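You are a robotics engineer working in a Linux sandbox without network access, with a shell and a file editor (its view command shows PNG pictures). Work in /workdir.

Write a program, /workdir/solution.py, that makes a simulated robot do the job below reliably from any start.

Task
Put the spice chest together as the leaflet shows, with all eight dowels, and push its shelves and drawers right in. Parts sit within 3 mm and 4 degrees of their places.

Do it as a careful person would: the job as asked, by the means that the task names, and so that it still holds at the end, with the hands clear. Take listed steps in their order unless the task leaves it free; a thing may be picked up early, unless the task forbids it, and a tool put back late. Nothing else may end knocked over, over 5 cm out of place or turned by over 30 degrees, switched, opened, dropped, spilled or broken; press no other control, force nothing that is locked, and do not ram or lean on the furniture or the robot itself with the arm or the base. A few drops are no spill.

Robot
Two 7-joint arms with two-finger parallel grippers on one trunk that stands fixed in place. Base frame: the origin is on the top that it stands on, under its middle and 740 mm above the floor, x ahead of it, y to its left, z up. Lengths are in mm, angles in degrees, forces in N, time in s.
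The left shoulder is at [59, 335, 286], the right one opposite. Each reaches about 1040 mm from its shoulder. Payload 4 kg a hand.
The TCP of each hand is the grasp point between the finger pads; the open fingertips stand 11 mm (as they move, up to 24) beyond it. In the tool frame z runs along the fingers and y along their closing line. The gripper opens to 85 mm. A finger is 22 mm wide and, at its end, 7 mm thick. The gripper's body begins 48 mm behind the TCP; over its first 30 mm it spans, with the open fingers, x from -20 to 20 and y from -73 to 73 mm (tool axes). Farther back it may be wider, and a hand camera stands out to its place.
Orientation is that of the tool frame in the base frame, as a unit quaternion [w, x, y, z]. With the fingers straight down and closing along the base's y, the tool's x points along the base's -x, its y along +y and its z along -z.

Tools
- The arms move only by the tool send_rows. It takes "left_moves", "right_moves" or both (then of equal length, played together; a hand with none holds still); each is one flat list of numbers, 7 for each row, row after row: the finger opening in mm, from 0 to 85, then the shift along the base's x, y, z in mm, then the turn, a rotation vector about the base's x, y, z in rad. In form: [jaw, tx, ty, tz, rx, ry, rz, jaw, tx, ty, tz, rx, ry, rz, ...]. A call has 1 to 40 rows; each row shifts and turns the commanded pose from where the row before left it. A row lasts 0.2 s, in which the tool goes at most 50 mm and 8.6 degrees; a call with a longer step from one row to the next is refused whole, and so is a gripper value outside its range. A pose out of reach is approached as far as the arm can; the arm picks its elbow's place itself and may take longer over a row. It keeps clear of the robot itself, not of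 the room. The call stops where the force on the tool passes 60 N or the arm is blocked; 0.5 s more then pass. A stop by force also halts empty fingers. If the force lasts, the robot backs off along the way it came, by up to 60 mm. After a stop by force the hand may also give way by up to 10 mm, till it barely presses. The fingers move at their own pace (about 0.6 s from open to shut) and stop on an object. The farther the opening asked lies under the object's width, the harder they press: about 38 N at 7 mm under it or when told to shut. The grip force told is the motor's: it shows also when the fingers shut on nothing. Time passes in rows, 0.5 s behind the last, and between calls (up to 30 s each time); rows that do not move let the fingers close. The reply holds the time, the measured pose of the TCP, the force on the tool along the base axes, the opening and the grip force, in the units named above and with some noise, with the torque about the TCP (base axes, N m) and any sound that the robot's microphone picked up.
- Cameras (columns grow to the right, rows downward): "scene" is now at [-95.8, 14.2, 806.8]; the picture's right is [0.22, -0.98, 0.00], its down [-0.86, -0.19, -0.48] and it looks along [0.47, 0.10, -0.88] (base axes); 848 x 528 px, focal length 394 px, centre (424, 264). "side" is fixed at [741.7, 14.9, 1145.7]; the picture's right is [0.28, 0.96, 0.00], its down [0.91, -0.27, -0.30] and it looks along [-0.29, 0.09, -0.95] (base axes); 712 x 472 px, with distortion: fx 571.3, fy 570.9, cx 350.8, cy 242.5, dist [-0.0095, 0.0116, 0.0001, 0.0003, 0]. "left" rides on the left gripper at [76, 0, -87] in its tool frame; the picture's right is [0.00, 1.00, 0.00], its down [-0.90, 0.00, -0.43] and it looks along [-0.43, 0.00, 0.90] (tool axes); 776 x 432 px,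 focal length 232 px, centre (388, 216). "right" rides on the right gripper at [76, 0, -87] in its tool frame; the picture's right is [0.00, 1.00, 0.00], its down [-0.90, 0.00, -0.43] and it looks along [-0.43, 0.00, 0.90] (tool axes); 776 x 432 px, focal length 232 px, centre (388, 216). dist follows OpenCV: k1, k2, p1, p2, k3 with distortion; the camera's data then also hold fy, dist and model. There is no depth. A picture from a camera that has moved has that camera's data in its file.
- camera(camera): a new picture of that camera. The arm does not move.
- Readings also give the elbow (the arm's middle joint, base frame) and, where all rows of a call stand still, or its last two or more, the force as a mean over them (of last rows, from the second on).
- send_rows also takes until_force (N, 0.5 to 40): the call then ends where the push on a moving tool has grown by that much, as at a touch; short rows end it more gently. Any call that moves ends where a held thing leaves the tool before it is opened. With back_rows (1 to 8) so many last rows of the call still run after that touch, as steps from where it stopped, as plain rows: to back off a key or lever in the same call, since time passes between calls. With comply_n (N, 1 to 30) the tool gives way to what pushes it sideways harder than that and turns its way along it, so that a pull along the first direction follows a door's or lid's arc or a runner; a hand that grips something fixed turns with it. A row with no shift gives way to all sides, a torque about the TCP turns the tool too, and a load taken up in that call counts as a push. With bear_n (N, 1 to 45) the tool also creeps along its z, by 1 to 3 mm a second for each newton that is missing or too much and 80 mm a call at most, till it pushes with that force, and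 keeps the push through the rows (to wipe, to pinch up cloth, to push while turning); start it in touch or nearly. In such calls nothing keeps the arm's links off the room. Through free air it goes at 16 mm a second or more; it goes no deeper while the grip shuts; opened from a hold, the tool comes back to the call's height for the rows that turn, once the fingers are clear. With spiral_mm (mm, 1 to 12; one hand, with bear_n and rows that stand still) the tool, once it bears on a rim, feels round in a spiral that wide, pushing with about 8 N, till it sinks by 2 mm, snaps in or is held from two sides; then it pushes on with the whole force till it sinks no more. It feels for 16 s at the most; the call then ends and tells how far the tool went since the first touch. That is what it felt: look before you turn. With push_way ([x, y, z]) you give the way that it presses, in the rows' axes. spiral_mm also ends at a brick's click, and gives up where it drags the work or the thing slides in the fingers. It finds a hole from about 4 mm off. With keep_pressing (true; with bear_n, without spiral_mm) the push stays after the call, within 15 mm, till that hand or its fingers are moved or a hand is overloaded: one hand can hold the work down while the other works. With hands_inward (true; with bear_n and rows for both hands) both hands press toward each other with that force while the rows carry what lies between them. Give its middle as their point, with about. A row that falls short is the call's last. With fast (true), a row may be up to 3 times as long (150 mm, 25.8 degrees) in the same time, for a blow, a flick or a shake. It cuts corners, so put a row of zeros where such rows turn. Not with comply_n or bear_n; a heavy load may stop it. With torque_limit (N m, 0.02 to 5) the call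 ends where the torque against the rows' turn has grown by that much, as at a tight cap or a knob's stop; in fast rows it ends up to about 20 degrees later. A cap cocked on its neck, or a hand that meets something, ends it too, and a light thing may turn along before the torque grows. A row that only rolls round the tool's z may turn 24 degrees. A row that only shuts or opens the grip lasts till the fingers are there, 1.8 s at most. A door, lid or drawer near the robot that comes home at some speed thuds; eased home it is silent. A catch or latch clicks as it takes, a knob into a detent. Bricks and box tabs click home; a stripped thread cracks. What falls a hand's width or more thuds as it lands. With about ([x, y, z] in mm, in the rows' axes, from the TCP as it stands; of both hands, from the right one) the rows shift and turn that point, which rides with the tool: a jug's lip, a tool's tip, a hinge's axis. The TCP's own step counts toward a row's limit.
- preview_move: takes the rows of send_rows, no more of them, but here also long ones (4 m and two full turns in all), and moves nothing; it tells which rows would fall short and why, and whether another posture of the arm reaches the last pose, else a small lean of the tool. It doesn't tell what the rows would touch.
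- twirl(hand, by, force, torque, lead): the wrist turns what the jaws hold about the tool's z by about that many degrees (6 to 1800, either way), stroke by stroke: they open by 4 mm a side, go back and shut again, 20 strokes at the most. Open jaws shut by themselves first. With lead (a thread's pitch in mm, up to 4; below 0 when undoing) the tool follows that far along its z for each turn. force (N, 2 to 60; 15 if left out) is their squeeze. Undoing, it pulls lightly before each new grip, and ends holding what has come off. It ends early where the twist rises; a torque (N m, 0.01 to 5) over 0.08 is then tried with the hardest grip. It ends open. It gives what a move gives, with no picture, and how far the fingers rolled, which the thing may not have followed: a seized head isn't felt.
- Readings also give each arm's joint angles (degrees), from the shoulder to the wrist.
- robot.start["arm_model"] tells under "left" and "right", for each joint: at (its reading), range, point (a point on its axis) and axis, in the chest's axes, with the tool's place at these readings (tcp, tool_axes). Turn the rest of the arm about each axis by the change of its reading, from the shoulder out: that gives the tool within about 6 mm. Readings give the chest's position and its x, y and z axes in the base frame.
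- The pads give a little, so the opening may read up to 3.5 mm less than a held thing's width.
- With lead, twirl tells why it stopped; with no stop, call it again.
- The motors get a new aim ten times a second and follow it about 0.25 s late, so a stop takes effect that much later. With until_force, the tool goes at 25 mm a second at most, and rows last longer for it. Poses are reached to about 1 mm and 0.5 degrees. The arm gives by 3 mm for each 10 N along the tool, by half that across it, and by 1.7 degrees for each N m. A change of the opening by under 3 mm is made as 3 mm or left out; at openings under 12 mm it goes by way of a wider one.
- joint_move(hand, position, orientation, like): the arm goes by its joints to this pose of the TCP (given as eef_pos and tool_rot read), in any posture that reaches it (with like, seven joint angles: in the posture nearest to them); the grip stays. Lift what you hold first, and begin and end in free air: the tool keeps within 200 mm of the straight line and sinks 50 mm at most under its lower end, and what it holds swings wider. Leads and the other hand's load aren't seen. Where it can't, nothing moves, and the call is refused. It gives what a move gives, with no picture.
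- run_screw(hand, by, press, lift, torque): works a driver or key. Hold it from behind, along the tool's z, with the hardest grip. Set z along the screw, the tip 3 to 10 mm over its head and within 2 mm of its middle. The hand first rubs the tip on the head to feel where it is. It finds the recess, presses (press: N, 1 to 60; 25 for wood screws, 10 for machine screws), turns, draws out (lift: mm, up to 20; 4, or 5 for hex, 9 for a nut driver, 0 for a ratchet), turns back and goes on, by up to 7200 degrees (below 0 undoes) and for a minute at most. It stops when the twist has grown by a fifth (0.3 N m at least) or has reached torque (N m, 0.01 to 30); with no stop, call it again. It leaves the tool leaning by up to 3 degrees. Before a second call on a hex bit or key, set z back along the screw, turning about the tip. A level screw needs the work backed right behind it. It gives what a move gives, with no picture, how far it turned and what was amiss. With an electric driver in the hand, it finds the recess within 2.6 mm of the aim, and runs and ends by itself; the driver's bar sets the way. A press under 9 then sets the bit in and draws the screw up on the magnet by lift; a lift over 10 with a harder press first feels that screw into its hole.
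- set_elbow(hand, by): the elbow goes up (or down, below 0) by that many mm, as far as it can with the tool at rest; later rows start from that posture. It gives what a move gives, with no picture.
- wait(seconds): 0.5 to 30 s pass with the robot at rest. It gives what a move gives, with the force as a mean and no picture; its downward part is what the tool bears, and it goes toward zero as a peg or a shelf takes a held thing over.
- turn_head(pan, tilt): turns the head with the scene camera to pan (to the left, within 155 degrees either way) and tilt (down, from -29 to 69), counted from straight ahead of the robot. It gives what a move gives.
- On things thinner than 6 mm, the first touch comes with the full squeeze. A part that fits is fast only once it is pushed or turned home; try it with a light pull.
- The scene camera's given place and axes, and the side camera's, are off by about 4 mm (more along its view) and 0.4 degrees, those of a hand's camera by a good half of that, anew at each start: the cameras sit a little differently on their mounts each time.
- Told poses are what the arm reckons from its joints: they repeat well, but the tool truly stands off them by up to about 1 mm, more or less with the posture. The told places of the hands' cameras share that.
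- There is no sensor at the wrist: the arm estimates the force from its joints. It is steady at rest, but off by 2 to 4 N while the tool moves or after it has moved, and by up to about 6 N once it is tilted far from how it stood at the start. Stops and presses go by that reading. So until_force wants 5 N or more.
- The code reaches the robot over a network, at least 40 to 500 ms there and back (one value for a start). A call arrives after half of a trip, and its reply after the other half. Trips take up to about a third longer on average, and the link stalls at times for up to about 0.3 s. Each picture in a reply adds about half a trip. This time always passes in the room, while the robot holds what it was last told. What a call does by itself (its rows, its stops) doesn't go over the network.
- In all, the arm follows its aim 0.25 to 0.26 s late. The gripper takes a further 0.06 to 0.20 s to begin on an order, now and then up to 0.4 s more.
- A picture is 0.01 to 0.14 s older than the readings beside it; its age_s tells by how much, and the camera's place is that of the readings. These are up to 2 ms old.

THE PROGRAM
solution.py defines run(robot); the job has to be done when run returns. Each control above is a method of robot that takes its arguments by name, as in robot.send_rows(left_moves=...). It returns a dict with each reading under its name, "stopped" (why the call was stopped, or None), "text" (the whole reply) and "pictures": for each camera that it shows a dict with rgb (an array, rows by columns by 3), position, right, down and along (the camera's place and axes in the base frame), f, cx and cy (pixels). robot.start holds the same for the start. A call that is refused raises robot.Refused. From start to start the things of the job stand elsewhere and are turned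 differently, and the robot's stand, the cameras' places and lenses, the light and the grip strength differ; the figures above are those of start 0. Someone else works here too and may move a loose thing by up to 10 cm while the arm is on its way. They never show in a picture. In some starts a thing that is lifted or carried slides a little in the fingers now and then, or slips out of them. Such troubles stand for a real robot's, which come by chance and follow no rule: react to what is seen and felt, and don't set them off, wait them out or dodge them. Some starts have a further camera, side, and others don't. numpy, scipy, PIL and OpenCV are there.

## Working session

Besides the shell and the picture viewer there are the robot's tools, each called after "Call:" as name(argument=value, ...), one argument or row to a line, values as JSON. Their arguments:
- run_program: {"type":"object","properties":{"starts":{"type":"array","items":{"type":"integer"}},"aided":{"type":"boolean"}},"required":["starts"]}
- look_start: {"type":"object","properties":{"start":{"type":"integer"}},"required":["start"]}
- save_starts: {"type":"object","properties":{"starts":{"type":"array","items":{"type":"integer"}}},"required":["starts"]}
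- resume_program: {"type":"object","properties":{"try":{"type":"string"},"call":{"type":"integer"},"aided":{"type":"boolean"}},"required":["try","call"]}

Start 0 reads:
clock: 0.0
left_eef_pos: [417.6, 191.9, 315.4]
left_tool_rot: [-0.001, 0.0, 1.0, 0.0]
left_wrist_force: [0.0, 0.0, 0.0]
left_ft_torque: [0.0, 0.0, 0.0]
left_opening: 85.2
left_finger_force: 0.0
left_joint angles: [-10.1, 14.4, -39.5, 91.9, 9.3, 77.1, 149.3]
left_elbow: [158.0, 353.9, 694.1]
right_eef_pos: [498.9, -335.3, 244.3]
right_tool_rot: [0.0, 0.0, 1.0, 0.0]
right_wrist_force: [0.0, 0.0, 0.0]
right_ft_torque: [0.0, 0.0, 0.0]
right_opening: 85.2
right_finger_force: 0.0
right_joint angles: [42.0, 32.2, 67.8, 94.0, -30.7, 74.9, -148.9]
right_elbow: [236.9, -183.9, 639.0]
chest position: [-0.0, 0.3, 285.8]
chest axes: [[1.0, 0.0, 0.0], [0.0, 1.0, 0.0], [0.0, 0.0, 1.0]]
head pan, tilt: [12.5, 61.3]
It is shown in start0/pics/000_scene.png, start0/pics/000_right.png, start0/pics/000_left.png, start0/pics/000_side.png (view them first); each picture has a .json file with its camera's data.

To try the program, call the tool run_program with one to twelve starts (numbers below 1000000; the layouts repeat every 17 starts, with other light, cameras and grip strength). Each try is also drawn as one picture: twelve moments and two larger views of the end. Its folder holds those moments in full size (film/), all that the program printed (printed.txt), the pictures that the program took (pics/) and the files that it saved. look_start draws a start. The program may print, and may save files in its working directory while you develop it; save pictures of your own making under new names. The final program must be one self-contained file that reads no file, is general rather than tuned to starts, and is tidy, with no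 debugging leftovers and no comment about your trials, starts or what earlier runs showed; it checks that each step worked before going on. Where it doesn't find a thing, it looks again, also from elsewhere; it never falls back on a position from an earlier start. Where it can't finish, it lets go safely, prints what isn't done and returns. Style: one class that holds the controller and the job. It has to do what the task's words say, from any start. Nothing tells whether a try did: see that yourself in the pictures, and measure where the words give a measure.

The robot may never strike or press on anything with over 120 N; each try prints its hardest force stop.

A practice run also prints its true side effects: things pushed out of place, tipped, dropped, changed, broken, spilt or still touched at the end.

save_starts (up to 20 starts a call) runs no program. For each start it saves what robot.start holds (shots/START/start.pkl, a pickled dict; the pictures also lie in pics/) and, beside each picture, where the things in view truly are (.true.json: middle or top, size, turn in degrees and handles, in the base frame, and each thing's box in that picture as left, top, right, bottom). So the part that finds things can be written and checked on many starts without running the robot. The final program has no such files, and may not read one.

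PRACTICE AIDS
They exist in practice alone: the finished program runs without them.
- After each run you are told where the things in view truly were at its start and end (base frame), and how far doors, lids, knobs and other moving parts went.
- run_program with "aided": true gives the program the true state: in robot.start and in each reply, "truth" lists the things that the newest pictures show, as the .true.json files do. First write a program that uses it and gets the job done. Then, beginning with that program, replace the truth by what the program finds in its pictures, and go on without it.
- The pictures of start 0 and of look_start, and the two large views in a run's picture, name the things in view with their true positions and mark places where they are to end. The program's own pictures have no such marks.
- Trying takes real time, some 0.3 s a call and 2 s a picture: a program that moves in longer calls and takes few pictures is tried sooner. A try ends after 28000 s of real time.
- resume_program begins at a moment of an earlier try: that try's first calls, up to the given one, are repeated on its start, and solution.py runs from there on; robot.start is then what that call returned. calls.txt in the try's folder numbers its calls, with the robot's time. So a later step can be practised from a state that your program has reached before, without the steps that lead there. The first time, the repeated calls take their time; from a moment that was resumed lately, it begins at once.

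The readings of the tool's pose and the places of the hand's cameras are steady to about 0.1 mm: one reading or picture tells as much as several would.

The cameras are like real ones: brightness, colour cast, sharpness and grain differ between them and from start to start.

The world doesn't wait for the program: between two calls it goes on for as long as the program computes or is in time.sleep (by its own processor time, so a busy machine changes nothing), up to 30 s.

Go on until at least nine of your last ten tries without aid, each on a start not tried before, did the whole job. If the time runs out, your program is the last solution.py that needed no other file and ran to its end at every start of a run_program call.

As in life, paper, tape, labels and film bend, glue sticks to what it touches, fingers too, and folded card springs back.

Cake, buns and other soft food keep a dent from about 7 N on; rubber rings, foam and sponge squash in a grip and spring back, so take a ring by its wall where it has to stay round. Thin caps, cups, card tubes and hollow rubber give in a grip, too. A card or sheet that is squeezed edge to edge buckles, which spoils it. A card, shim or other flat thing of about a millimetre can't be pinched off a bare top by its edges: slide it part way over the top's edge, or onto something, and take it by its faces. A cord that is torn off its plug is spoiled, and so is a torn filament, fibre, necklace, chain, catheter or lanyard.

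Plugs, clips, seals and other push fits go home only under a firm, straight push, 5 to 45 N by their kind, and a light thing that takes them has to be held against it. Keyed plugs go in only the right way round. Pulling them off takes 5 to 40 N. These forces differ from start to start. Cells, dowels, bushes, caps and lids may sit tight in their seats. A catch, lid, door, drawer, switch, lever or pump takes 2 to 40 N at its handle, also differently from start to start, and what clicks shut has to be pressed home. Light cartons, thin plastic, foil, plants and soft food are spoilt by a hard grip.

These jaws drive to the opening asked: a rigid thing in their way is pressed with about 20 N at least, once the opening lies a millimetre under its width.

```bash
cd /workdir; ls -laR . | head -60; nproc; free -g; python3 -c "import numpy, scipy, cv2, PIL, sys; print(sys.version, numpy.__version__, scipy.__version__, cv2.__version__, PIL.__version__)"
```

```text
.:
total 16
drwxr-xr-x  4 agent agent 4096 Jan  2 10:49 .
drwxr-xr-x 22 root  root  4096 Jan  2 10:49 ..
drwxr-xr-x  2 agent agent 4096 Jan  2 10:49 pics
drwxr-xr-x  3 agent agent 4096 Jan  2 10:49 start0

./pics:
total 8
drwxr-xr-x 2 agent agent 4096 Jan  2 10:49 .
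drwxr-xr-x 4 agent agent 4096 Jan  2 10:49 ..

./start0:
total 12
drwxr-xr-x 3 agent agent 4096 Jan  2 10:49 .
drwxr-xr-x 4 agent agent 4096 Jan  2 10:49 ..
drwxr-xr-x 2 agent agent 4096 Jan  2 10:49 pics

./start0/pics:
total 1796
drwxr-xr-x 2 agent agent   4096 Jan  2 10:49 .
drwxr-xr-x 3 agent agent   4096 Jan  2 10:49 ..
-rw-r--r-- 1 agent agent    193 Jan  1  1970 000_left.json
-rw-r--r-- 1 agent agent 418482 Jan  1  1970 000_left.png
-rw-r--r-- 1 agent agent    194 Jan  1  1970 000_right.json
-rw-r--r-- 1 agent agent 363772 Jan  1  1970 000_right.png
-rw-r--r-- 1 agent agent    192 Jan  1  1970 000_scene.json
-rw-r--r-- 1 agent agent 535392 Jan  1  1970 000_scene.png
-rw-r--r-- 1 agent agent    272 Jan  1  1970 000_side.json
-rw-r--r-- 1 agent agent 491351 Jan  1  1970 000_side.png
2
               total        used        free      shared  buff/cache   available
Mem:               3           0           3           0           0           3
Swap:              0           0           0
3.13.15 (main, Aug  5 2026, 12:25:43) [GCC 15.3.0] 2.3.5 1.16.1 4.12.0 12.3.0
```

View /workdir/start0/pics/000_scene.png

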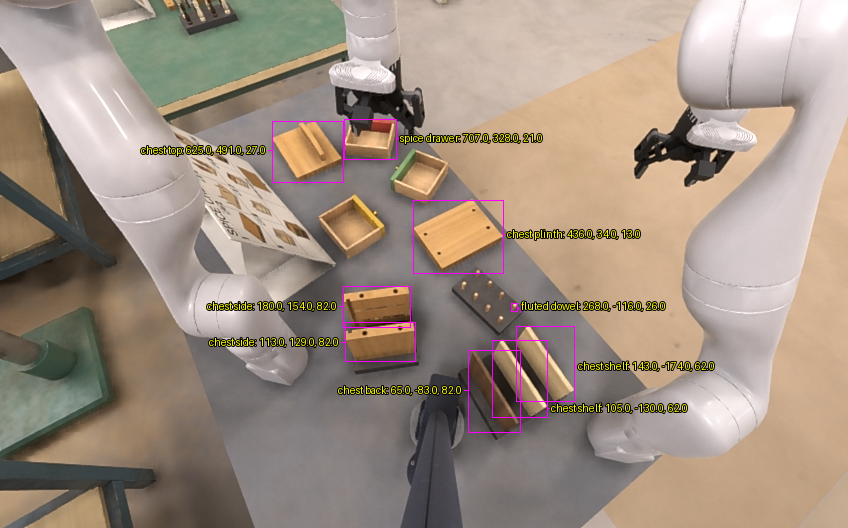

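View /workdir/start0/pics/000_side.png

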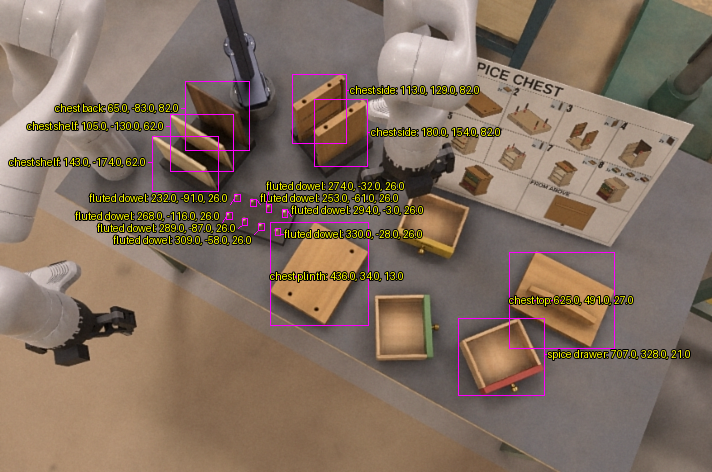

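View /workdir/start0/pics/000_left.png

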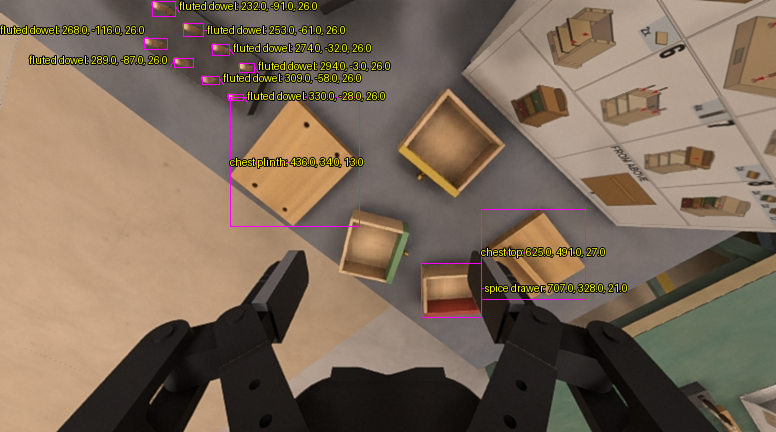

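View /workdir/start0/pics/000_right.png

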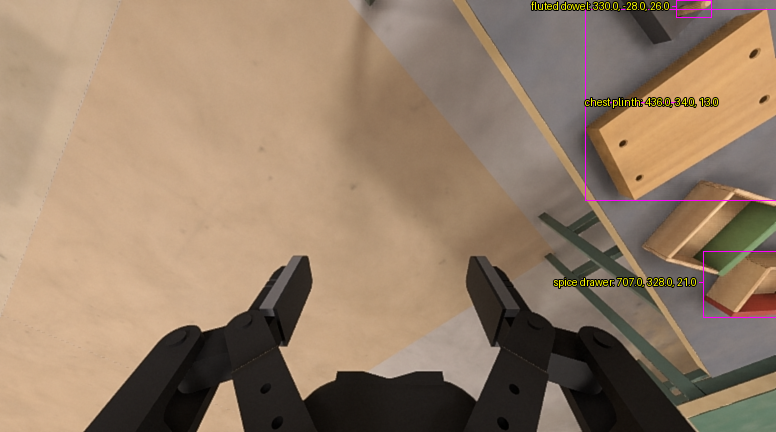

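Call:
save_starts(
  starts=[0,1,2,3,4,5,6,7,8,9,10,11,12,13,14,15,16],
)

```text
shots/0: start.pkl, pics/000_scene.true.json, pics/000_right.true.json, pics/000_left.true.json, pics/000_side.true.json
shots/1: start.pkl, pics/000_scene.true.json, pics/000_right.true.json, pics/000_left.true.json, pics/000_side.true.json
shots/2: start.pkl, pics/000_scene.true.json, pics/000_right.true.json, pics/000_left.true.json, pics/000_side.true.json
shots/3: start.pkl, pics/000_scene.true.json, pics/000_right.true.json, pics/000_left.true.json, pics/000_side.true.json
shots/4: start.pkl, pics/000_scene.true.json, pics/000_right.true.json, pics/000_left.true.json, pics/000_side.true.json
shots/5: start.pkl, pics/000_scene.true.json, pics/000_right.true.json, pics/000_left.true.json, pics/000_side.true.json
shots/6: start.pkl, pics/000_scene.true.json, pics/000_right.true.json, pics/000_left.true.json, pics/000_side.true.json
shots/7: start.pkl, pics/000_scene.true.json, pics/000_right.true.json, pics/000_left.true.json, pics/000_side.true.json
shots/8: start.pkl, pics/000_scene.true.json, pics/000_right.true.json, pics/000_left.true.json, pics/000_side.true.json
shots/9: start.pkl, pics/000_scene.true.json, pics/000_right.true.json, pics/000_left.true.json, pics/000_side.true.json
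shots/10: start.pkl, pics/000_scene.true.json, pics/000_right.true.json, pics/000_left.true.json, pics/000_side.true.json
shots/11: start.pkl, pics/000_scene.true.json, pics/000_right.true.json, pics/000_left.true.json, pics/000_side.true.json
shots/12: start.pkl, pics/000_scene.true.json, pics/000_right.true.json, pics/000_left.true.json, pics/000_side.true.json
shots/13: start.pkl, pics/000_scene.true.json, pics/000_right.true.json, pics/000_left.true.json, pics/000_side.true.json
shots/14: start.pkl, pics/000_scene.true.json, pics/000_right.true.json, pics/000_left.true.json, pics/000_side.true.json
shots/15: start.pkl, pics/000_scene.true.json, pics/000_right.true.json, pics/000_left.true.json, pics/000_side.true.json
shots/16: start.pkl, pics/000_scene.true.json, pics/000_right.true.json, pics/000_left.true.json, pics/000_side.true.json
```

```bash
cd /workdir; cat start0/pics/*.json
```

```text
{"position": [340.3, 191.8, 403.1], "right": [0.0006, 1.0, -0.0022], "down": [0.9036, 0.0004, 0.4285], "along": [0.4285, -0.0023, -0.9036], "f": 231.6, "cx": 388.0, "cy": 216.0, "age_s": 0.042}{"position": [423.3, -334.1, 331.1], "right": [0.0008, 1.0, -0.0028], "down": [0.9026, 0.0005, 0.4304], "along": [0.4304, -0.0029, -0.9026], "f": 231.6, "cx": 388.0, "cy": 216.0, "age_s": 0.043}{"position": [-95.8, 14.2, 806.8], "right": [0.2157, -0.9765, 0.0], "down": [-0.8566, -0.1892, -0.48], "along": [0.4687, 0.1035, -0.8773], "f": 393.8, "cx": 424.0, "cy": 264.0, "age_s": 0.037}{"position": [741.7, 14.9, 1145.7], "right": [0.2804, 0.9599, 0.0], "down": [0.9146, -0.2672, -0.3035], "along": [-0.2913, 0.0851, -0.9528], "f": 571.3, "cx": 350.8, "cy": 242.5, "fy": 570.9, "dist": [-0.0095, 0.0116, 0.0001, 0.0003, 0], "model": "radial", "age_s": 0.019}
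```

```bash
cd /workdir; ls -la shots/0 shots/0/pics; for f in shots/0/pics/*.true.json; do echo $f; cat $f; echo; done; python3 -c "
import pickle
s=pickle.load(open('shots/0/start.pkl','rb'))
for k,v in s.items():
    if k=='pictures':
        for c,p in v.items(): print(c,{a:(b if a!='rgb' else b.shape) for a,b in p.items()})
    else: print(k,':',v)
"
```

```text
shots/0:
total 4280
drwxr-xr-x  3 agent agent    4096 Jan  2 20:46 .
drwxr-xr-x 19 agent agent    4096 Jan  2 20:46 ..
drwxr-xr-x  2 agent agent    4096 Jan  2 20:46 pics
-rw-r--r--  1 agent agent 4368013 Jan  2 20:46 start.pkl

shots/0/pics:
total 1852
drwxr-xr-x 2 agent agent   4096 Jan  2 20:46 .
drwxr-xr-x 3 agent agent   4096 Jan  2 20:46 ..
-rw-r--r-- 1 agent agent    193 Jan  1  1970 000_left.json
-rw-r--r-- 1 agent agent 420279 Jan  1  1970 000_left.png
-rw-r--r-- 1 agent agent   2521 Jan  1  1970 000_left.true.json
-rw-r--r-- 1 agent agent    194 Jan  1  1970 000_right.json
-rw-r--r-- 1 agent agent 385148 Jan  1  1970 000_right.png
-rw-r--r-- 1 agent agent   2301 Jan  1  1970 000_right.true.json
-rw-r--r-- 1 agent agent    192 Jan  1  1970 000_scene.json
-rw-r--r-- 1 agent agent 550529 Jan  1  1970 000_scene.png
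-rw-r--r-- 1 agent agent   2480 Jan  1  1970 000_scene.true.json
-rw-r--r-- 1 agent agent    272 Jan  1  1970 000_side.json
-rw-r--r-- 1 agent agent 489214 Jan  1  1970 000_side.png
-rw-r--r-- 1 agent agent   2680 Jan  1  1970 000_side.true.json
shots/0/pics/000_left.true.json
{"time_s": 0.0, "things": [{"name": "chest plinth", "centre": [436.0, 34.0, 13.0], "size": [172.0, 130.0, 26.0], "yaw": 133.0, "tilt": 0, "foot_top_z": [0.0, 26.0], "box": [230, 97, 359, 226]}, {"name": "chest side", "centre": [113.0, 129.0, 82.0], "size": [16.0, 120.0, 148.0], "yaw": 21.0, "tilt": 0, "foot_top_z": [8.0, 156.0]}, {"name": "chest side", "centre": [180.0, 154.0, 82.0], "size": [16.0, 120.0, 148.0], "yaw": -159.0, "tilt": 180, "foot_top_z": [8.0, 156.0]}, {"name": "chest back", "centre": [65.0, -83.0, 82.0], "size": [133.0, 6.0, 147.0], "yaw": 41.0, "tilt": 3, "foot_top_z": [8.0, 155.0]}, {"name": "chest shelf", "centre": [143.0, -174.0, 62.0], "size": [133.0, 108.0, 8.0], "yaw": 41.0, "tilt": 90, "foot_top_z": [8.0, 116.0]}, {"name": "chest shelf", "centre": [105.0, -130.0, 62.0], "size": [133.0, 108.0, 8.0], "yaw": 41.0, "tilt": 90, "foot_top_z": [8.0, 116.0]}, {"name": "fluted dowel", "centre": [268.0, -116.0, 26.0], "size": [8.0, 8.0, 35.0], "yaw": 55.0, "tilt": 0, "foot_top_z": [8.0, 43.0], "box": [144, 38, 167, 49]}, {"name": "fluted dowel", "centre": [289.0, -87.0, 26.0], "size": [8.0, 8.0, 35.0], "yaw": 55.0, "tilt": 0, "foot_top_z": [8.0, 43.0], "box": [174, 58, 193, 67]}, {"name": "fluted dowel", "centre": [309.0, -58.0, 26.0], "size": [8.0, 8.0, 35.0], "yaw": 55.0, "tilt": 0, "foot_top_z": [8.0, 43.0], "box": [202, 76, 219, 84]}, {"name": "fluted dowel", "centre": [330.0, -28.0, 26.0], "size": [8.0, 8.0, 35.0], "yaw": 55.0, "tilt": 0, "foot_top_z": [8.0, 43.0], "box": [228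, 94, 243, 100]}, {"name": "fluted dowel", "centre": [232.0, -91.0, 26.0], "size": [8.0, 8.0, 35.0], "yaw": 55.0, "tilt": 0, "foot_top_z": [8.0, 43.0], "box": [152, 1, 175, 16]}, {"name": "fluted dowel", "centre": [253.0, -61.0, 26.0], "size": [8.0, 8.0, 35.0], "yaw": 55.0, "tilt": 0, "foot_top_z": [8.0, 43.0], "box": [183, 23, 203, 36]}, {"name": "fluted dowel", "centre": [274.0, -32.0, 26.0], "size": [8.0, 8.0, 35.0], "yaw": 55.0, "tilt": 0, "foot_top_z": [8.0, 43.0], "box": [212, 44, 229, 55]}, {"name": "fluted dowel", "centre": [294.0, -3.0, 26.0], "size": [8.0, 8.0, 35.0], "yaw": 55.0, "tilt": 0, "foot_top_z": [8.0, 43.0], "box": [239, 63, 254, 72]}, {"name": "chest top", "centre": [625.0, 491.0, 27.0], "size": [172.0, 130.0, 54.0], "yaw": -135.0, "tilt": 0, "foot_top_z": [0.0, 54.0], "box": [481, 209, 585, 299]}, {"name": "spice drawer", "centre": [707.0, 328.0, 21.0], "size": [122.0, 125.0, 43.0], "yaw": 95.0, "tilt": 0, "foot_top_z": [0.0, 43.0], "box": [421, 263, 481, 317]}]}
shots/0/pics/000_right.true.json
{"time_s": 0.0, "things": [{"name": "chest plinth", "centre": [436.0, 34.0, 13.0], "size": [172.0, 130.0, 26.0], "yaw": 133.0, "tilt": 0, "foot_top_z": [0.0, 26.0], "box": [585, 9, 776, 200]}, {"name": "chest side", "centre": [113.0, 129.0, 82.0], "size": [16.0, 120.0, 148.0], "yaw": 21.0, "tilt": 0, "foot_top_z": [8.0, 156.0]}, {"name": "chest side", "centre": [180.0, 154.0, 82.0], "size": [16.0, 120.0, 148.0], "yaw": -159.0, "tilt": 180, "foot_top_z": [8.0, 156.0]}, {"name": "chest back", "centre": [65.0, -83.0, 82.0], "size": [133.0, 6.0, 147.0], "yaw": 41.0, "tilt": 3, "foot_top_z": [8.0, 155.0]}, {"name": "chest shelf", "centre": [143.0, -174.0, 62.0], "size": [133.0, 108.0, 8.0], "yaw": 41.0, "tilt": 90, "foot_top_z": [8.0, 116.0]}, {"name": "chest shelf",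 "centre": [105.0, -130.0, 62.0], "size": [133.0, 108.0, 8.0], "yaw": 41.0, "tilt": 90, "foot_top_z": [8.0, 116.0]}, {"name": "fluted dowel", "centre": [268.0, -116.0, 26.0], "size": [8.0, 8.0, 35.0], "yaw": 55.0, "tilt": 0, "foot_top_z": [8.0, 43.0]}, {"name": "fluted dowel", "centre": [289.0, -87.0, 26.0], "size": [8.0, 8.0, 35.0], "yaw": 55.0, "tilt": 0, "foot_top_z": [8.0, 43.0]}, {"name": "fluted dowel", "centre": [309.0, -58.0, 26.0], "size": [8.0, 8.0, 35.0], "yaw": 55.0, "tilt": 0, "foot_top_z": [8.0, 43.0]}, {"name": "fluted dowel", "centre": [330.0, -28.0, 26.0], "size": [8.0, 8.0, 35.0], "yaw": 55.0, "tilt": 0, "foot_top_z": [8.0, 43.0], "box": [676, 0, 711, 17]}, {"name": "fluted dowel", "centre": [232.0, -91.0, 26.0], "size": [8.0, 8.0, 35.0], "yaw": 55.0, "tilt": 0, "foot_top_z": [8.0, 43.0]}, {"name": "fluted dowel", "centre": [253.0, -61.0, 26.0], "size": [8.0, 8.0, 35.0], "yaw": 55.0, "tilt": 0, "foot_top_z": [8.0, 43.0]}, {"name": "fluted dowel", "centre": [274.0, -32.0, 26.0], "size": [8.0, 8.0, 35.0], "yaw": 55.0, "tilt": 0, "foot_top_z": [8.0, 43.0]}, {"name": "fluted dowel", "centre": [294.0, -3.0, 26.0], "size": [8.0, 8.0, 35.0], "yaw": 55.0, "tilt": 0, "foot_top_z": [8.0, 43.0]}, {"name": "chest top", "centre": [625.0, 491.0, 27.0], "size": [172.0, 130.0, 54.0], "yaw": -135.0, "tilt": 0, "foot_top_z": [0.0, 54.0]}, {"name": "spice drawer", "centre": [707.0, 328.0, 21.0], "size": [122.0, 125.0, 43.0], "yaw": 95.0, "tilt": 0, "foot_top_z": [0.0, 43.0], "box": [703, 251, 776, 317]}]}
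shots/0/pics/000_scene.true.json
{"time_s": 0.0, "things": [{"name": "chest plinth", "centre": [436.0, 34.0, 13.0], "size": [172.0, 130.0, 26.0], "yaw": 133.0, "tilt": 0, "foot_top_z": [0.0, 26.0], "box": [413, 200, 503, 273]}, {"name": "chest side", "centre": [113.0, 129.0, 82.0], "size": [16.0, 120.0, 148.0], "yaw": 21.0, "tilt": 0, "foot_top_z": [8.0, 156.0], "box": [345, 322, 415, 361]}, {"name": "chest side", "centre": [180.0, 154.0, 82.0], "size": [16.0, 120.0, 148.0], "yaw": -159.0, "tilt": 180, "foot_top_z": [8.0, 156.0], "box": [343, 286, 410, 327]}, {"name": "chest back", "centre": [65.0, -83.0, 82.0], "size": [133.0, 6.0, 147.0], "yaw": 41.0, "tilt": 3, "foot_top_z": [8.0, 155.0], "box": [468, 350, 520, 432]}, {"name": "chest shelf", "centre": [143.0, -174.0, 62.0], "size": [133.0, 108.0, 8.0], "yaw": 41.0, "tilt": 90, "foot_top_z": [8.0, 116.0], "box": [516, 326, 574, 401]}, {"name": "chest shelf", "centre": [105.0, -130.0, 62.0], "size": [133.0, 108.0, 8.0], "yaw": 41.0, "tilt": 90, "foot_top_z": [8.0, 116.0], "box": [492, 340, 547, 417]}, {"name": "fluted dowel", "centre": [268.0, -116.0, 26.0], "size": [8.0, 8.0, 35.0], "yaw": 55.0, "tilt": 0, "foot_top_z": [8.0, 43.0], "box": [511, 303, 517, 311]}, {"name": "fluted dowel", "centre": [289.0, -87.0, 26.0], "size": [8.0, 8.0, 35.0], "yaw": 55.0, "tilt": 0, "foot_top_z": [8.0, 43.0]}, {"name": "fluted dowel", "centre": [309.0, -58.0, 26.0], "size": [8.0, 8.0, 35.0], "yaw": 55.0, "tilt": 0, "foot_top_z": [8.0, 43.0]}, {"name": "fluted dowel", "centre": [330.0, -28.0, 26.0], "size": [8.0, 8.0, 35.0], "yaw": 55.0, "tilt": 0, "foot_top_z": [8.0, 43.0]}, {"name": "fluted dowel", "centre": [232.0, -91.0, 26.0], "size": [8.0, 8.0, 35.0], "yaw": 55.0, "tilt": 0, "foot_top_z": [8.0, 43.0]}, {"name": "fluted dowel", "centre":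 [253.0, -61.0, 26.0], "size": [8.0, 8.0, 35.0], "yaw": 55.0, "tilt": 0, "foot_top_z": [8.0, 43.0]}, {"name": "fluted dowel", "centre": [274.0, -32.0, 26.0], "size": [8.0, 8.0, 35.0], "yaw": 55.0, "tilt": 0, "foot_top_z": [8.0, 43.0]}, {"name": "fluted dowel", "centre": [294.0, -3.0, 26.0], "size": [8.0, 8.0, 35.0], "yaw": 55.0, "tilt": 0, "foot_top_z": [8.0, 43.0]}, {"name": "chest top", "centre": [625.0, 491.0, 27.0], "size": [172.0, 130.0, 54.0], "yaw": -135.0, "tilt": 0, "foot_top_z": [0.0, 54.0], "box": [272, 121, 343, 182]}, {"name": "spice drawer", "centre": [707.0, 328.0, 21.0], "size": [122.0, 125.0, 43.0], "yaw": 95.0, "tilt": 0, "foot_top_z": [0.0, 43.0], "box": [344, 119, 396, 159]}]}
shots/0/pics/000_side.true.json
{"time_s": 0.0, "things": [{"name": "chest plinth", "centre": [436.0, 34.0, 13.0], "size": [172.0, 130.0, 26.0], "yaw": 133.0, "tilt": 0, "foot_top_z": [0.0, 26.0], "box": [270, 222, 368, 325]}, {"name": "chest side", "centre": [113.0, 129.0, 82.0], "size": [16.0, 120.0, 148.0], "yaw": 21.0, "tilt": 0, "foot_top_z": [8.0, 156.0], "box": [292, 74, 346, 143]}, {"name": "chest side", "centre": [180.0, 154.0, 82.0], "size": [16.0, 120.0, 148.0], "yaw": -159.0, "tilt": 180, "foot_top_z": [8.0, 156.0], "box": [314, 99, 367, 166]}, {"name": "chest back", "centre": [65.0, -83.0, 82.0], "size": [133.0, 6.0, 147.0], "yaw": 41.0, "tilt": 3, "foot_top_z": [8.0, 155.0], "box": [185, 81, 249, 150]}, {"name": "chest shelf", "centre": [143.0, -174.0, 62.0], "size": [133.0, 108.0, 8.0], "yaw": 41.0, "tilt": 90, "foot_top_z": [8.0, 116.0], "box": [152, 136, 218, 191]}, {"name": "chest shelf", "centre": [105.0, -130.0, 62.0], "size": [133.0, 108.0, 8.0], "yaw": 41.0, "tilt": 90, "foot_top_z": [8.0, 116.0], "box": [170, 114, 233, 171]}, {"name": "fluted dowel", "centre":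 [268.0, -116.0, 26.0], "size": [8.0, 8.0, 35.0], "yaw": 55.0, "tilt": 0, "foot_top_z": [8.0, 43.0], "box": [226, 212, 232, 219]}, {"name": "fluted dowel", "centre": [289.0, -87.0, 26.0], "size": [8.0, 8.0, 35.0], "yaw": 55.0, "tilt": 0, "foot_top_z": [8.0, 43.0], "box": [242, 218, 247, 225]}, {"name": "fluted dowel", "centre": [309.0, -58.0, 26.0], "size": [8.0, 8.0, 35.0], "yaw": 55.0, "tilt": 0, "foot_top_z": [8.0, 43.0], "box": [258, 223, 264, 230]}, {"name": "fluted dowel", "centre": [330.0, -28.0, 26.0], "size": [8.0, 8.0, 35.0], "yaw": 55.0, "tilt": 0, "foot_top_z": [8.0, 43.0], "box": [275, 228, 280, 235]}, {"name": "fluted dowel", "centre": [232.0, -91.0, 26.0], "size": [8.0, 8.0, 35.0], "yaw": 55.0, "tilt": 0, "foot_top_z": [8.0, 43.0], "box": [234, 194, 240, 201]}, {"name": "fluted dowel", "centre": [253.0, -61.0, 26.0], "size": [8.0, 8.0, 35.0], "yaw": 55.0, "tilt": 0, "foot_top_z": [8.0, 43.0], "box": [250, 199, 256, 206]}, {"name": "fluted dowel", "centre": [274.0, -32.0, 26.0], "size": [8.0, 8.0, 35.0], "yaw": 55.0, "tilt": 0, "foot_top_z": [8.0, 43.0], "box": [266, 204, 271, 212]}, {"name": "fluted dowel", "centre": [294.0, -3.0, 26.0], "size": [8.0, 8.0, 35.0], "yaw": 55.0, "tilt": 0, "foot_top_z": [8.0, 43.0], "box": [282, 209, 287, 217]}, {"name": "chest top", "centre": [625.0, 491.0, 27.0], "size": [172.0, 130.0, 54.0], "yaw": -135.0, "tilt": 0, "foot_top_z": [0.0, 54.0], "box": [509, 252, 614, 348]}, {"name": "spice drawer", "centre": [707.0, 328.0, 21.0], "size": [122.0, 125.0, 43.0], "yaw": 95.0, "tilt": 0, "foot_top_z": [0.0, 43.0], "box": [458, 318, 544, 395]}]}
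stopped : None
text : clock: 0.0
left_eef_pos: [417.6, 191.9, 315.4]
left_tool_rot: [-0.001, 0.0, 1.0, 0.0]
left_wrist_force: [0.0, 0.0, 0.0]
left_ft_torque: [0.0, 0.0, 0.0]
left_opening: 85.2
left_finger_force: 0.0
left_joint angles: [-10.1, 14.4, -39.5, 91.9, 9.3, 77.1, 149.3]
left_elbow: [158.0, 353.9, 694.1]
right_eef_pos: [498.9, -335.3, 244.3]
right_tool_rot: [0.0, 0.0, 1.0, 0.0]
right_wrist_force: [0.0, 0.0, 0.0]
right_ft_torque: [0.0, 0.0, 0.0]
right_opening: 85.2
right_finger_force: 0.0
right_joint angles: [42.0, 32.2, 67.8, 94.0, -30.7, 74.9, -148.9]
right_elbow: [236.9, -183.9, 639.0]
chest position: [-0.0, 0.3, 285.8]
chest axes: [[1.0, 0.0, 0.0], [0.0, 1.0, 0.0], [0.0, 0.0, 1.0]]
head pan, tilt: [12.5, 61.3]
clock : 0.0
left_eef_pos : [417.6, 191.9, 315.4]
left_tool_rot : [-0.001, 0.0, 1.0, 0.0]
left_wrist_force : [0.0, 0.0, 0.0]
left_ft_torque : [0.0, 0.0, 0.0]
left_opening : 85.2
left_finger_force : 0.0
left_joint angles : [-10.1, 14.4, -39.5, 91.9, 9.3, 77.1, 149.3]
left_elbow : [158.0, 353.9, 694.1]
right_eef_pos : [498.9, -335.3, 244.3]
right_tool_rot : [0.0, 0.0, 1.0, 0.0]
right_wrist_force : [0.0, 0.0, 0.0]
right_ft_torque : [0.0, 0.0, 0.0]
right_opening : 85.2
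right_finger_force : 0.0
right_joint angles : [42.0, 32.2, 67.8, 94.0, -30.7, 74.9, -148.9]
right_elbow : [236.9, -183.9, 639.0]
chest position : [-0.0, 0.3, 285.8]
chest axes : [[1.0, 0.0, 0.0], [0.0, 1.0, 0.0], [0.0, 0.0, 1.0]]
head pan, tilt : [12.5, 61.3]
scene {'position': array([-95.8,  14.2, 806.8]), 'right': array([ 0.2157, -0.9765,  0.    ]), 'down': array([-0.8566, -0.1892, -0.48  ]), 'along': array([ 0.4687,  0.1035, -0.8773]), 'f': 393.8, 'cx': 424.0, 'cy': 264.0, 'age_s': 0.037, 'rgb': (528, 848, 3)}
right {'position': array([ 423.3, -334.1,  331.1]), 'right': array([ 8.0e-04,  1.0e+00, -2.8e-03]), 'down': array([9.026e-01, 5.000e-04, 4.304e-01]), 'along': array([ 0.4304, -0.0029, -0.9026]), 'f': 231.6, 'cx': 388.0, 'cy': 216.0, 'age_s': 0.043, 'rgb': (432, 776, 3)}
left {'position': array([340.3, 191.8, 403.1]), 'right': array([ 6.0e-04,  1.0e+00, -2.2e-03]), 'down': array([9.036e-01, 4.000e-04, 4.285e-01]), 'along': array([ 0.4285, -0.0023, -0.9036]), 'f': 231.6, 'cx': 388.0, 'cy': 216.0, 'age_s': 0.042, 'rgb': (432, 776, 3)}
side {'position': array([ 741.7,   14.9, 1145.7]), 'right': array([0.2804, 0.9599, 0.    ]), 'down': array([ 0.9146, -0.2672, -0.3035]), 'along': array([-0.2913,  0.0851, -0.9528]), 'f': 571.3, 'cx': 350.8, 'cy': 242.5, 'fy': 570.9, 'dist': array([-0.0095,  0.0116,  0.0001,  0.0003,  0.    ]), 'model': 'radial', 'age_s': 0.019, 'rgb': (472, 712, 3)}
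arm_model : {'left': {'at': [-10.05, 14.35, -39.52, 91.94, 9.26, 77.11, 149.34], 'range': [[-175.0, 175.0], [-126.0, 126.0], [-175.0, 175.0], [2.0, 145.0], [-175.0, 175.0], [-117.0, 117.0], [-175.0, 175.0]], 'point': [[60.0, 330.0, -128.3], [59.1, 335.3, 0.0], [109.3, 350.7, 203.8], [157.7, 354.2, 408.7], [329.3, 245.1, 363.0], [418.0, 192.2, 339.2], [417.7, 192.0, 171.8]], 'axis': [[0.0, 0.0, -1.0], [-0.1745, 0.9847, 0.0], [0.2441, 0.0433, 0.9688], [0.4723, 0.8672, -0.1578], [0.8382, -0.4973, -0.224], [0.5101, 0.8601, -0.0009], [-0.0014, -0.0002, -1.0]], 'slides': [False, False, False, False, False, False, False], 'tcp': [417.5, 192.0, 29.7], 'tool_axes': [[-1.0, 0.0001, 0.0014], [0.0001, 1.0, -0.0002], [-0.0014, -0.0002, -1.0]]}, 'right': {'at': [41.96, 32.19, 67.85, 94.04, -30.71, 74.89, -148.9], 'range': [[-175.0, 175.0], [-126.0, 126.0], [-175.0, 175.0], [2.0, 145.0], [-175.0, 175.0], [-117.0, 117.0], [-175.0, 175.0]], 'point': [[60.0, -330.0, -128.3], [63.6, -334.0, 0.0], [151.2, -263.8, 178.1], [236.6, -183.8, 353.0], [411.0, -282.7, 295.7], [498.6, -335.4, 268.1], [498.8, -335.4, 100.7]], 'axis': [[0.0, 0.0, 1.0], [-0.6686, 0.7436, 0.0], [-0.3961, -0.3562, -0.8463], [0.3307, 0.8045, -0.4933], [-0.8265, 0.4992, 0.26], [0.517, 0.856, -0.0002], [-0.0005, 0.0006, 1.0]], 'slides': [False, False, False, False, False, False, False], 'tcp': [498.9, -335.4, -41.4], 'tool_axes': [[-1.0, 0.0004, -0.0005], [0.0004, 1.0, -0.0006], [0.0005, -0.0006, -1.0]]}}
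```

```bash
cd /workdir; mkdir -p dev; cat > dev/mont.py <<'E'
import sys,cv2,numpy as np
def mont(files,out,cols,w=None):
    ims=[cv2.imread(f) if isinstance(f,str) else f for f in files]
    ims=[i for i in ims if i is not None]
    if w: ims=[cv2.resize(i,(w,int(i.shape[0]*w/i.shape[1])),interpolation=cv2.INTER_AREA if w<i.shape[1] else cv2.INTER_CUBIC) for i in ims]
    H=max(i.shape[0] for i in ims);W=max(i.shape[1] for i in ims)
    rows=(len(ims)+cols-1)//cols
    M=np.zeros((rows*H,cols*W,3),np.uint8)
    for k,i in enumerate(ims):
        M[k//cols*H:k//cols*H+i.shape[0],k%cols*W:k%cols*W+i.shape[1]]=i
    cv2.imwrite(out,M)
if __name__=='__main__':
    mont(sys.argv[4:],sys.argv[1],int(sys.argv[2]),int(sys.argv[3]) or None)
E
python3 dev/mont.py /tmp/m1.png 3 640 shots/{0,1,2,3,4,5,6,7,8}/pics/000_scene.png
python3 dev/mont.py /tmp/m2.png 3 640 shots/{9,10,11,12,13,14,15,16}/pics/000_scene.png
python3 - <<'E'
import json,glob,pickle
for s in range(17):
    st=pickle.load(open(f'/workdir/shots/{s}/start.pkl','rb'))
    t=json.load(open(f'/workdir/shots/{s}/pics/000_scene.true.json'))['things']
    print(s,st['left_eef_pos'],st['right_eef_pos'],st['head pan, tilt'],st['chest position'],list(st['pictures']), {k:(p['rgb'].shape[:2],p['f']) for k,p in st['pictures'].items()})
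    nd=0
    for x in t:
        if x['name']=='fluted dowel':
            nd+=1
            if nd>1: continue
        print('    ',x['name'][-7:],[int(v) for v in x['centre']],[int(v) for v in x['size']],int(x['yaw']),x['tilt'],end=';')
    print(nd)
E
```

```text
0 [417.6, 191.9, 315.4] [498.9, -335.3, 244.3] [12.5, 61.3] [-0.0, 0.3, 285.8] ['scene', 'right', 'left', 'side'] {'scene': ((528, 848), 393.8), 'right': ((432, 776), 231.6), 'left': ((432, 776), 231.6), 'side': ((472, 712), 571.3)}
      plinth [436, 34, 13] [172, 130, 26] 133 0;     st side [113, 129, 82] [16, 120, 148] 21 0;     st side [180, 154, 82] [16, 120, 148] -159 180;     st back [65, -83, 82] [133, 6, 147] 41 3;     t shelf [143, -174, 62] [133, 108, 8] 41 90;     t shelf [105, -130, 62] [133, 108, 8] 41 90;     d dowel [268, -116, 26] [8, 8, 35] 55 0;     est top [625, 491, 27] [172, 130, 54] -135 0;      drawer [707, 328, 21] [122, 125, 43] 95 0;8
1 [433.7, 153.3, 293.7] [478.3, -258.7, 254.4] [-4.9, 56.7] [-0.0, -0.0, 285.9] ['scene', 'right', 'left', 'side'] {'scene': ((528, 848), 330.9), 'right': ((432, 776), 231.6), 'left': ((432, 776), 231.6), 'side': ((472, 712), 525.6)}
      plinth [413, 121, 13] [172, 130, 26] 66 0;     st side [265, -74, 82] [16, 120, 148] 40 0;     st side [320, -27, 82] [16, 120, 148] -140 180;     st back [131, -182, 82] [133, 6, 147] 44 3;     t shelf [214, -268, 62] [133, 108, 8] 44 90;     t shelf [174, -226, 62] [133, 108, 8] 44 90;     d dowel [423, -183, 26] [8, 8, 35] 53 0;     est top [684, 416, 27] [172, 130, 54] 61 0;      drawer [786, 210, 21] [122, 125, 43] -57 0;8
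2 [431.8, 157.9, 272.7] [416.6, -193.3, 344.8] [8.6, 59.8] [-0.1, 0.1, 285.8] ['scene', 'right', 'left', 'side'] {'scene': ((528, 848), 411.5), 'right': ((432, 776), 231.6), 'left': ((432, 776), 231.6), 'side': ((472, 712), 557.1)}
      plinth [426, 67, 13] [172, 130, 26] -129 0;     st side [148, 29, 82] [16, 120, 148] 46 0;     st side [199, 81, 82] [16, 120, 148] -134 180;     st back [99, -102, 82] [133, 6, 147] 26 3;     t shelf [151, -210, 62] [133, 108, 8] 26 90;     t shelf [126, -158, 62] [133, 108, 8] 26 90;     d dowel [428, -159, 26] [8, 8, 35] 47 0;     est top [699, 469, 27] [172, 130, 54] -121 0;      drawer [781, 291, 21] [122, 125, 43] 123 0;8
3 [435.5, 146.2, 327.8] [498.8, -335.0, 244.4] [7.3, 61.0] [-0.1, -0.0, 285.7] ['scene', 'right', 'left', 'side'] {'scene': ((528, 848), 414.8), 'right': ((432, 776), 231.6), 'left': ((432, 776), 231.6), 'side': ((472, 712), 583.7)}
      plinth [421, 104, 13] [172, 130, 26] -38 0;     st side [241, -47, 82] [16, 120, 148] 44 0;     st side [293, 3, 82] [16, 120, 148] -136 180;     st back [60, -145, 82] [133, 6, 147] 73 3;     t shelf [174, -179, 62] [133, 108, 8] 73 90;     t shelf [119, -163, 62] [133, 108, 8] 73 90;     d dowel [306, -240, 26] [8, 8, 35] 40 0;     est top [660, 399, 27] [172, 130, 54] 33 0;      drawer [896, 361, 21] [122, 125, 43] 98 0;8
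4 [439.9, 132.6, 318.0] [499.3, -335.2, 244.4] [6.0, 59.0] [0.0, -0.0, 285.9] ['scene', 'right', 'left', 'side'] {'scene': ((528, 848), 436.4), 'right': ((432, 776), 231.6), 'left': ((432, 776), 231.6), 'side': ((472, 712), 628.9)}
      plinth [454, 77, 13] [172, 130, 26] 117 0;     st side [231, -35, 82] [16, 120, 148] 41 0;     st side [286, 12, 82] [16, 120, 148] -139 180;     st back [140, -142, 82] [133, 6, 147] 43 3;     t shelf [222, -230, 62] [133, 108, 8] 43 90;     t shelf [182, -187, 62] [133, 108, 8] 43 90;     d dowel [357, -185, 26] [8, 8, 35] 54 0;     est top [666, 382, 27] [172, 130, 54] 49 0;      drawer [816, 272, 21] [122, 125, 43] 34 0;8
5 [434.7, 150.5, 311.9] [435.3, -147.2, 349.4] [-1.8, 61.6] [0.0, -0.0, 285.8] ['scene', 'right', 'left', 'side'] {'scene': ((528, 848), 322.6), 'right': ((432, 776), 231.6), 'left': ((432, 776), 231.6), 'side': ((472, 712), 481.0)}
      plinth [422, 114, 13] [172, 130, 26] 44 0;     st side [290, -55, 82] [16, 120, 148] 53 0;     st side [333, 3, 82] [16, 120, 148] -127 180;     st back [73, -108, 82] [133, 6, 147] 34 3;     t shelf [140, -208, 62] [133, 108, 8] 34 90;     t shelf [108, -159, 62] [133, 108, 8] 34 90;     d dowel [408, -235, 26] [8, 8, 35] 52 0;     est top [656, 372, 27] [172, 130, 54] 46 0;      drawer [808, 267, 21] [122, 125, 43] -14 0;8
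6 [429.6, 162.7, 290.7] [558.6, -361.5, 250.2] [9.7, 60.0] [-0.0, -0.2, 285.7] ['scene', 'right', 'left', 'side'] {'scene': ((528, 848), 362.9), 'right': ((432, 776), 231.6), 'left': ((432, 776), 231.6), 'side': ((472, 712), 516.9)}
      plinth [492, -24, 13] [172, 130, 26] -52 0;     st side [267, 13, 82] [16, 120, 148] 69 0;     st side [293, 80, 82] [16, 120, 148] -111 180;     st back [106, -79, 82] [133, 6, 147] 58 3;     t shelf [208, -142, 62] [133, 108, 8] 58 90;     t shelf [159, -111, 62] [133, 108, 8] 58 90;     d dowel [380, -225, 26] [8, 8, 35] 76 0;     est top [666, 389, 27] [172, 130, 54] 37 0;      drawer [831, 297, 21] [122, 125, 43] 86 0;8
7 [374.8, -29.4, 224.6] [427.1, -580.2, 310.7] [-19.8, 56.8] [-0.2, -0.0, 285.7] ['scene', 'right', 'left', 'side'] {'scene': ((528, 848), 405.4), 'right': ((432, 776), 231.6), 'left': ((432, 776), 231.6), 'side': ((472, 712), 426.3)}
      plinth [496, -261, 13] [172, 130, 26] -19 0;     st side [297, -328, 82] [16, 120, 148] 114 0;     st side [268, -262, 82] [16, 120, 148] -66 180;     st back [248, -579, 82] [133, 6, 147] 97 3;     t shelf [367, -565, 62] [133, 108, 8] 97 90;     t shelf [309, -572, 62] [133, 108, 8] 97 90;     d dowel [510, -528, 26] [8, 8, 35] 71 0;     est top [412, 208, 27] [172, 130, 54] 86 0;      drawer [595, 219, 21] [122, 125, 43] 70 0;8
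8 [434.2, 151.0, 301.9] [469.8, -274.3, 255.1] [-0.5, 59.3] [-0.1, 0.2, 285.8] ['scene', 'right', 'left', 'side'] {'scene': ((528, 848), 417.0), 'right': ((432, 776), 231.6), 'left': ((432, 776), 231.6), 'side': ((472, 712), 534.9)}
      plinth [536, 2, 13] [172, 130, 26] -106 0;     st side [247, -12, 82] [16, 120, 148] 79 0;     st side [261, 59, 82] [16, 120, 148] -101 180;     st back [96, -153, 82] [133, 6, 147] 50 3;     t shelf [188, -230, 62] [133, 108, 8] 50 90;     t shelf [143, -192, 62] [133, 108, 8] 50 90;     d dowel [329, -202, 26] [8, 8, 35] 26 0;     est top [712, 430, 27] [172, 130, 54] 54 0;      drawer [856, 298, 21] [122, 125, 43] -126 0;8
9 [434.3, 150.5, 270.3] [433.1, -156.5, 272.5] [0.9, 60.7] [-0.0, -0.1, 285.7] ['scene', 'right', 'left', 'side'] {'scene': ((528, 848), 354.8), 'right': ((432, 776), 231.6), 'left': ((432, 776), 231.6), 'side': ((472, 712), 532.7)}
      plinth [410, 107, 13] [172, 130, 26] 34 0;     st side [257, -67, 82] [16, 120, 148] 54 0;     st side [299, -8, 82] [16, 120, 148] -126 180;     st back [66, -64, 82] [133, 6, 147] 37 3;     t shelf [139, -160, 62] [133, 108, 8] 37 90;     t shelf [103, -113, 62] [133, 108, 8] 37 90;     d dowel [348, -225, 26] [8, 8, 35] 29 0;     est top [675, 368, 27] [172, 130, 54] 37 0;      drawer [776, 218, 21] [122, 125, 43] -31 0;8
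10 [443.0, 125.2, 252.6] [434.3, -151.4, 261.6] [-3.0, 59.9] [-0.2, 0.1, 286.0] ['scene', 'right', 'left', 'side'] {'scene': ((528, 848), 320.2), 'right': ((432, 776), 231.6), 'left': ((432, 776), 231.6), 'side': ((472, 712), 595.2)}
      plinth [435, 93, 13] [172, 130, 26] 40 0;     st side [229, -8, 82] [16, 120, 148] 50 0;     st side [275, 47, 82] [16, 120, 148] -130 180;     st back [116, -203, 82] [133, 6, 147] 70 3;     t shelf [229, -243, 62] [133, 108, 8] 70 90;     t shelf [175, -224, 62] [133, 108, 8] 70 90;     d dowel [355, -195, 26] [8, 8, 35] 34 0;     est top [701, 416, 27] [172, 130, 54] 49 0;      drawer [835, 285, 21] [122, 125, 43] 18 0;8
11 [369.6, -70.0, 354.9] [372.4, -395.8, 325.5] [-20.6, 56.2] [-0.1, 0.0, 285.7] ['scene', 'right', 'left', 'side'] {'scene': ((528, 848), 374.3), 'right': ((432, 776), 231.6), 'left': ((432, 776), 231.6), 'side': ((472, 712), 622.3)}
      plinth [494, -247, 13] [172, 130, 26] 71 0;     st side [290, -370, 82] [16, 120, 148] 109 0;     st side [267, -302, 82] [16, 120, 148] -71 180;     st back [297, -545, 82] [133, 6, 147] 102 3;     t shelf [414, -521, 62] [133, 108, 8] 102 90;     t shelf [358, -533, 62] [133, 108, 8] 102 90;     d dowel [573, -512, 26] [8, 8, 35] 93 0;     est top [427, 157, 27] [172, 130, 54] 98 0;      drawer [591, 110, 21] [122, 125, 43] 96 0;8
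12 [483.0, 249.4, 255.6] [413.0, -202.4, 343.5] [8.3, 61.1] [0.1, -0.1, 285.7] ['scene', 'right', 'left', 'side'] {'scene': ((528, 848), 341.9), 'right': ((432, 776), 231.6), 'left': ((432, 776), 231.6), 'side': ((472, 712), 479.4)}
      plinth [409, 112, 13] [172, 130, 26] 38 0;     st side [265, -58, 82] [16, 120, 148] 33 0;     st side [325, -18, 82] [16, 120, 148] -147 180;     st back [79, -107, 82] [133, 6, 147] 38 3;     t shelf [153, -202, 62] [133, 108, 8] 38 90;     t shelf [117, -156, 62] [133, 108, 8] 38 90;     d dowel [372, -192, 26] [8, 8, 35] 37 0;     est top [755, 425, 27] [172, 130, 54] -116 0;      drawer [826, 254, 21] [122, 125, 43] -136 0;8
13 [442.8, 124.4, 300.1] [457.5, -294.2, 333.4] [7.0, 60.3] [-0.2, -0.1, 285.7] ['scene', 'right', 'left', 'side'] {'scene': ((528, 848), 361.9), 'right': ((432, 776), 231.6), 'left': ((432, 776), 231.6), 'side': ((472, 712), 609.9)}
      plinth [504, -18, 13] [172, 130, 26] 39 0;     st side [302, 50, 82] [16, 120, 148] 30 0;     st side [364, 86, 82] [16, 120, 148] -150 180;     st back [91, -59, 82] [133, 6, 147] 70 3;     t shelf [203, -101, 62] [133, 108, 8] 70 90;     t shelf [149, -81, 62] [133, 108, 8] 70 90;     d dowel [306, -209, 26] [8, 8, 35] 54 0;     est top [756, 406, 27] [172, 130, 54] -142 0;      drawer [851, 260, 21] [122, 125, 43] 65 0;8
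14 [444.1, 119.2, 287.9] [427.1, -170.6, 344.0] [13.7, 58.5] [0.0, 0.1, 285.9] ['scene', 'right', 'left', 'side'] {'scene': ((528, 848), 408.8), 'right': ((432, 776), 231.6), 'left': ((432, 776), 231.6), 'side': ((472, 712), 562.3)}
      plinth [441, 73, 13] [172, 130, 26] -47 0;     st side [232, -42, 82] [16, 120, 148] 53 0;     st side [275, 16, 82] [16, 120, 148] -127 180;     st back [159, -169, 82] [133, 6, 147] 36 3;     t shelf [231, -266, 62] [133, 108, 8] 36 90;     t shelf [196, -219, 62] [133, 108, 8] 36 90;     d dowel [428, -208, 26] [8, 8, 35] 57 0;     est top [656, 371, 27] [172, 130, 54] 144 0;      drawer [817, 248, 21] [122, 125, 43] 53 0;8
15 [477.2, 260.5, 255.6] [488.5, -237.6, 326.2] [7.3, 59.5] [-0.1, 0.1, 285.8] ['scene', 'right', 'left', 'side'] {'scene': ((528, 848), 432.7), 'right': ((432, 776), 231.6), 'left': ((432, 776), 231.6), 'side': ((472, 712), 621.8)}
      plinth [488, 68, 13] [172, 130, 26] 132 0;     st side [244, 3, 82] [16, 120, 148] 13 0;     st side [314, 19, 82] [16, 120, 148] -167 180;     st back [87, -58, 82] [133, 6, 147] 48 3;     t shelf [177, -138, 62] [133, 108, 8] 48 90;     t shelf [133, -99, 62] [133, 108, 8] 48 90;     d dowel [366, -209, 26] [8, 8, 35] 62 0;     est top [732, 453, 27] [172, 130, 54] -122 0;      drawer [829, 273, 21] [122, 125, 43] -124 0;8
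16 [430.5, 160.9, 268.0] [420.5, -185.6, 269.5] [2.6, 55.4] [0.0, 0.1, 285.8] ['scene', 'right', 'left', 'side'] {'scene': ((528, 848), 319.3), 'right': ((432, 776), 231.6), 'left': ((432, 776), 231.6), 'side': ((472, 712), 491.1)}
      plinth [445, 107, 13] [172, 130, 26] 140 0;     st side [246, 17, 82] [16, 120, 148] 25 0;     st side [311, 48, 82] [16, 120, 148] -155 180;     st back [174, -183, 82] [133, 6, 147] 39 3;     t shelf [250, -276, 62] [133, 108, 8] 39 90;     t shelf [213, -231, 62] [133, 108, 8] 39 90;     d dowel [373, -172, 26] [8, 8, 35] 47 0;     est top [668, 407, 27] [172, 130, 54] 47 0;      drawer [808, 329, 21] [122, 125, 43] 127 0;8
```

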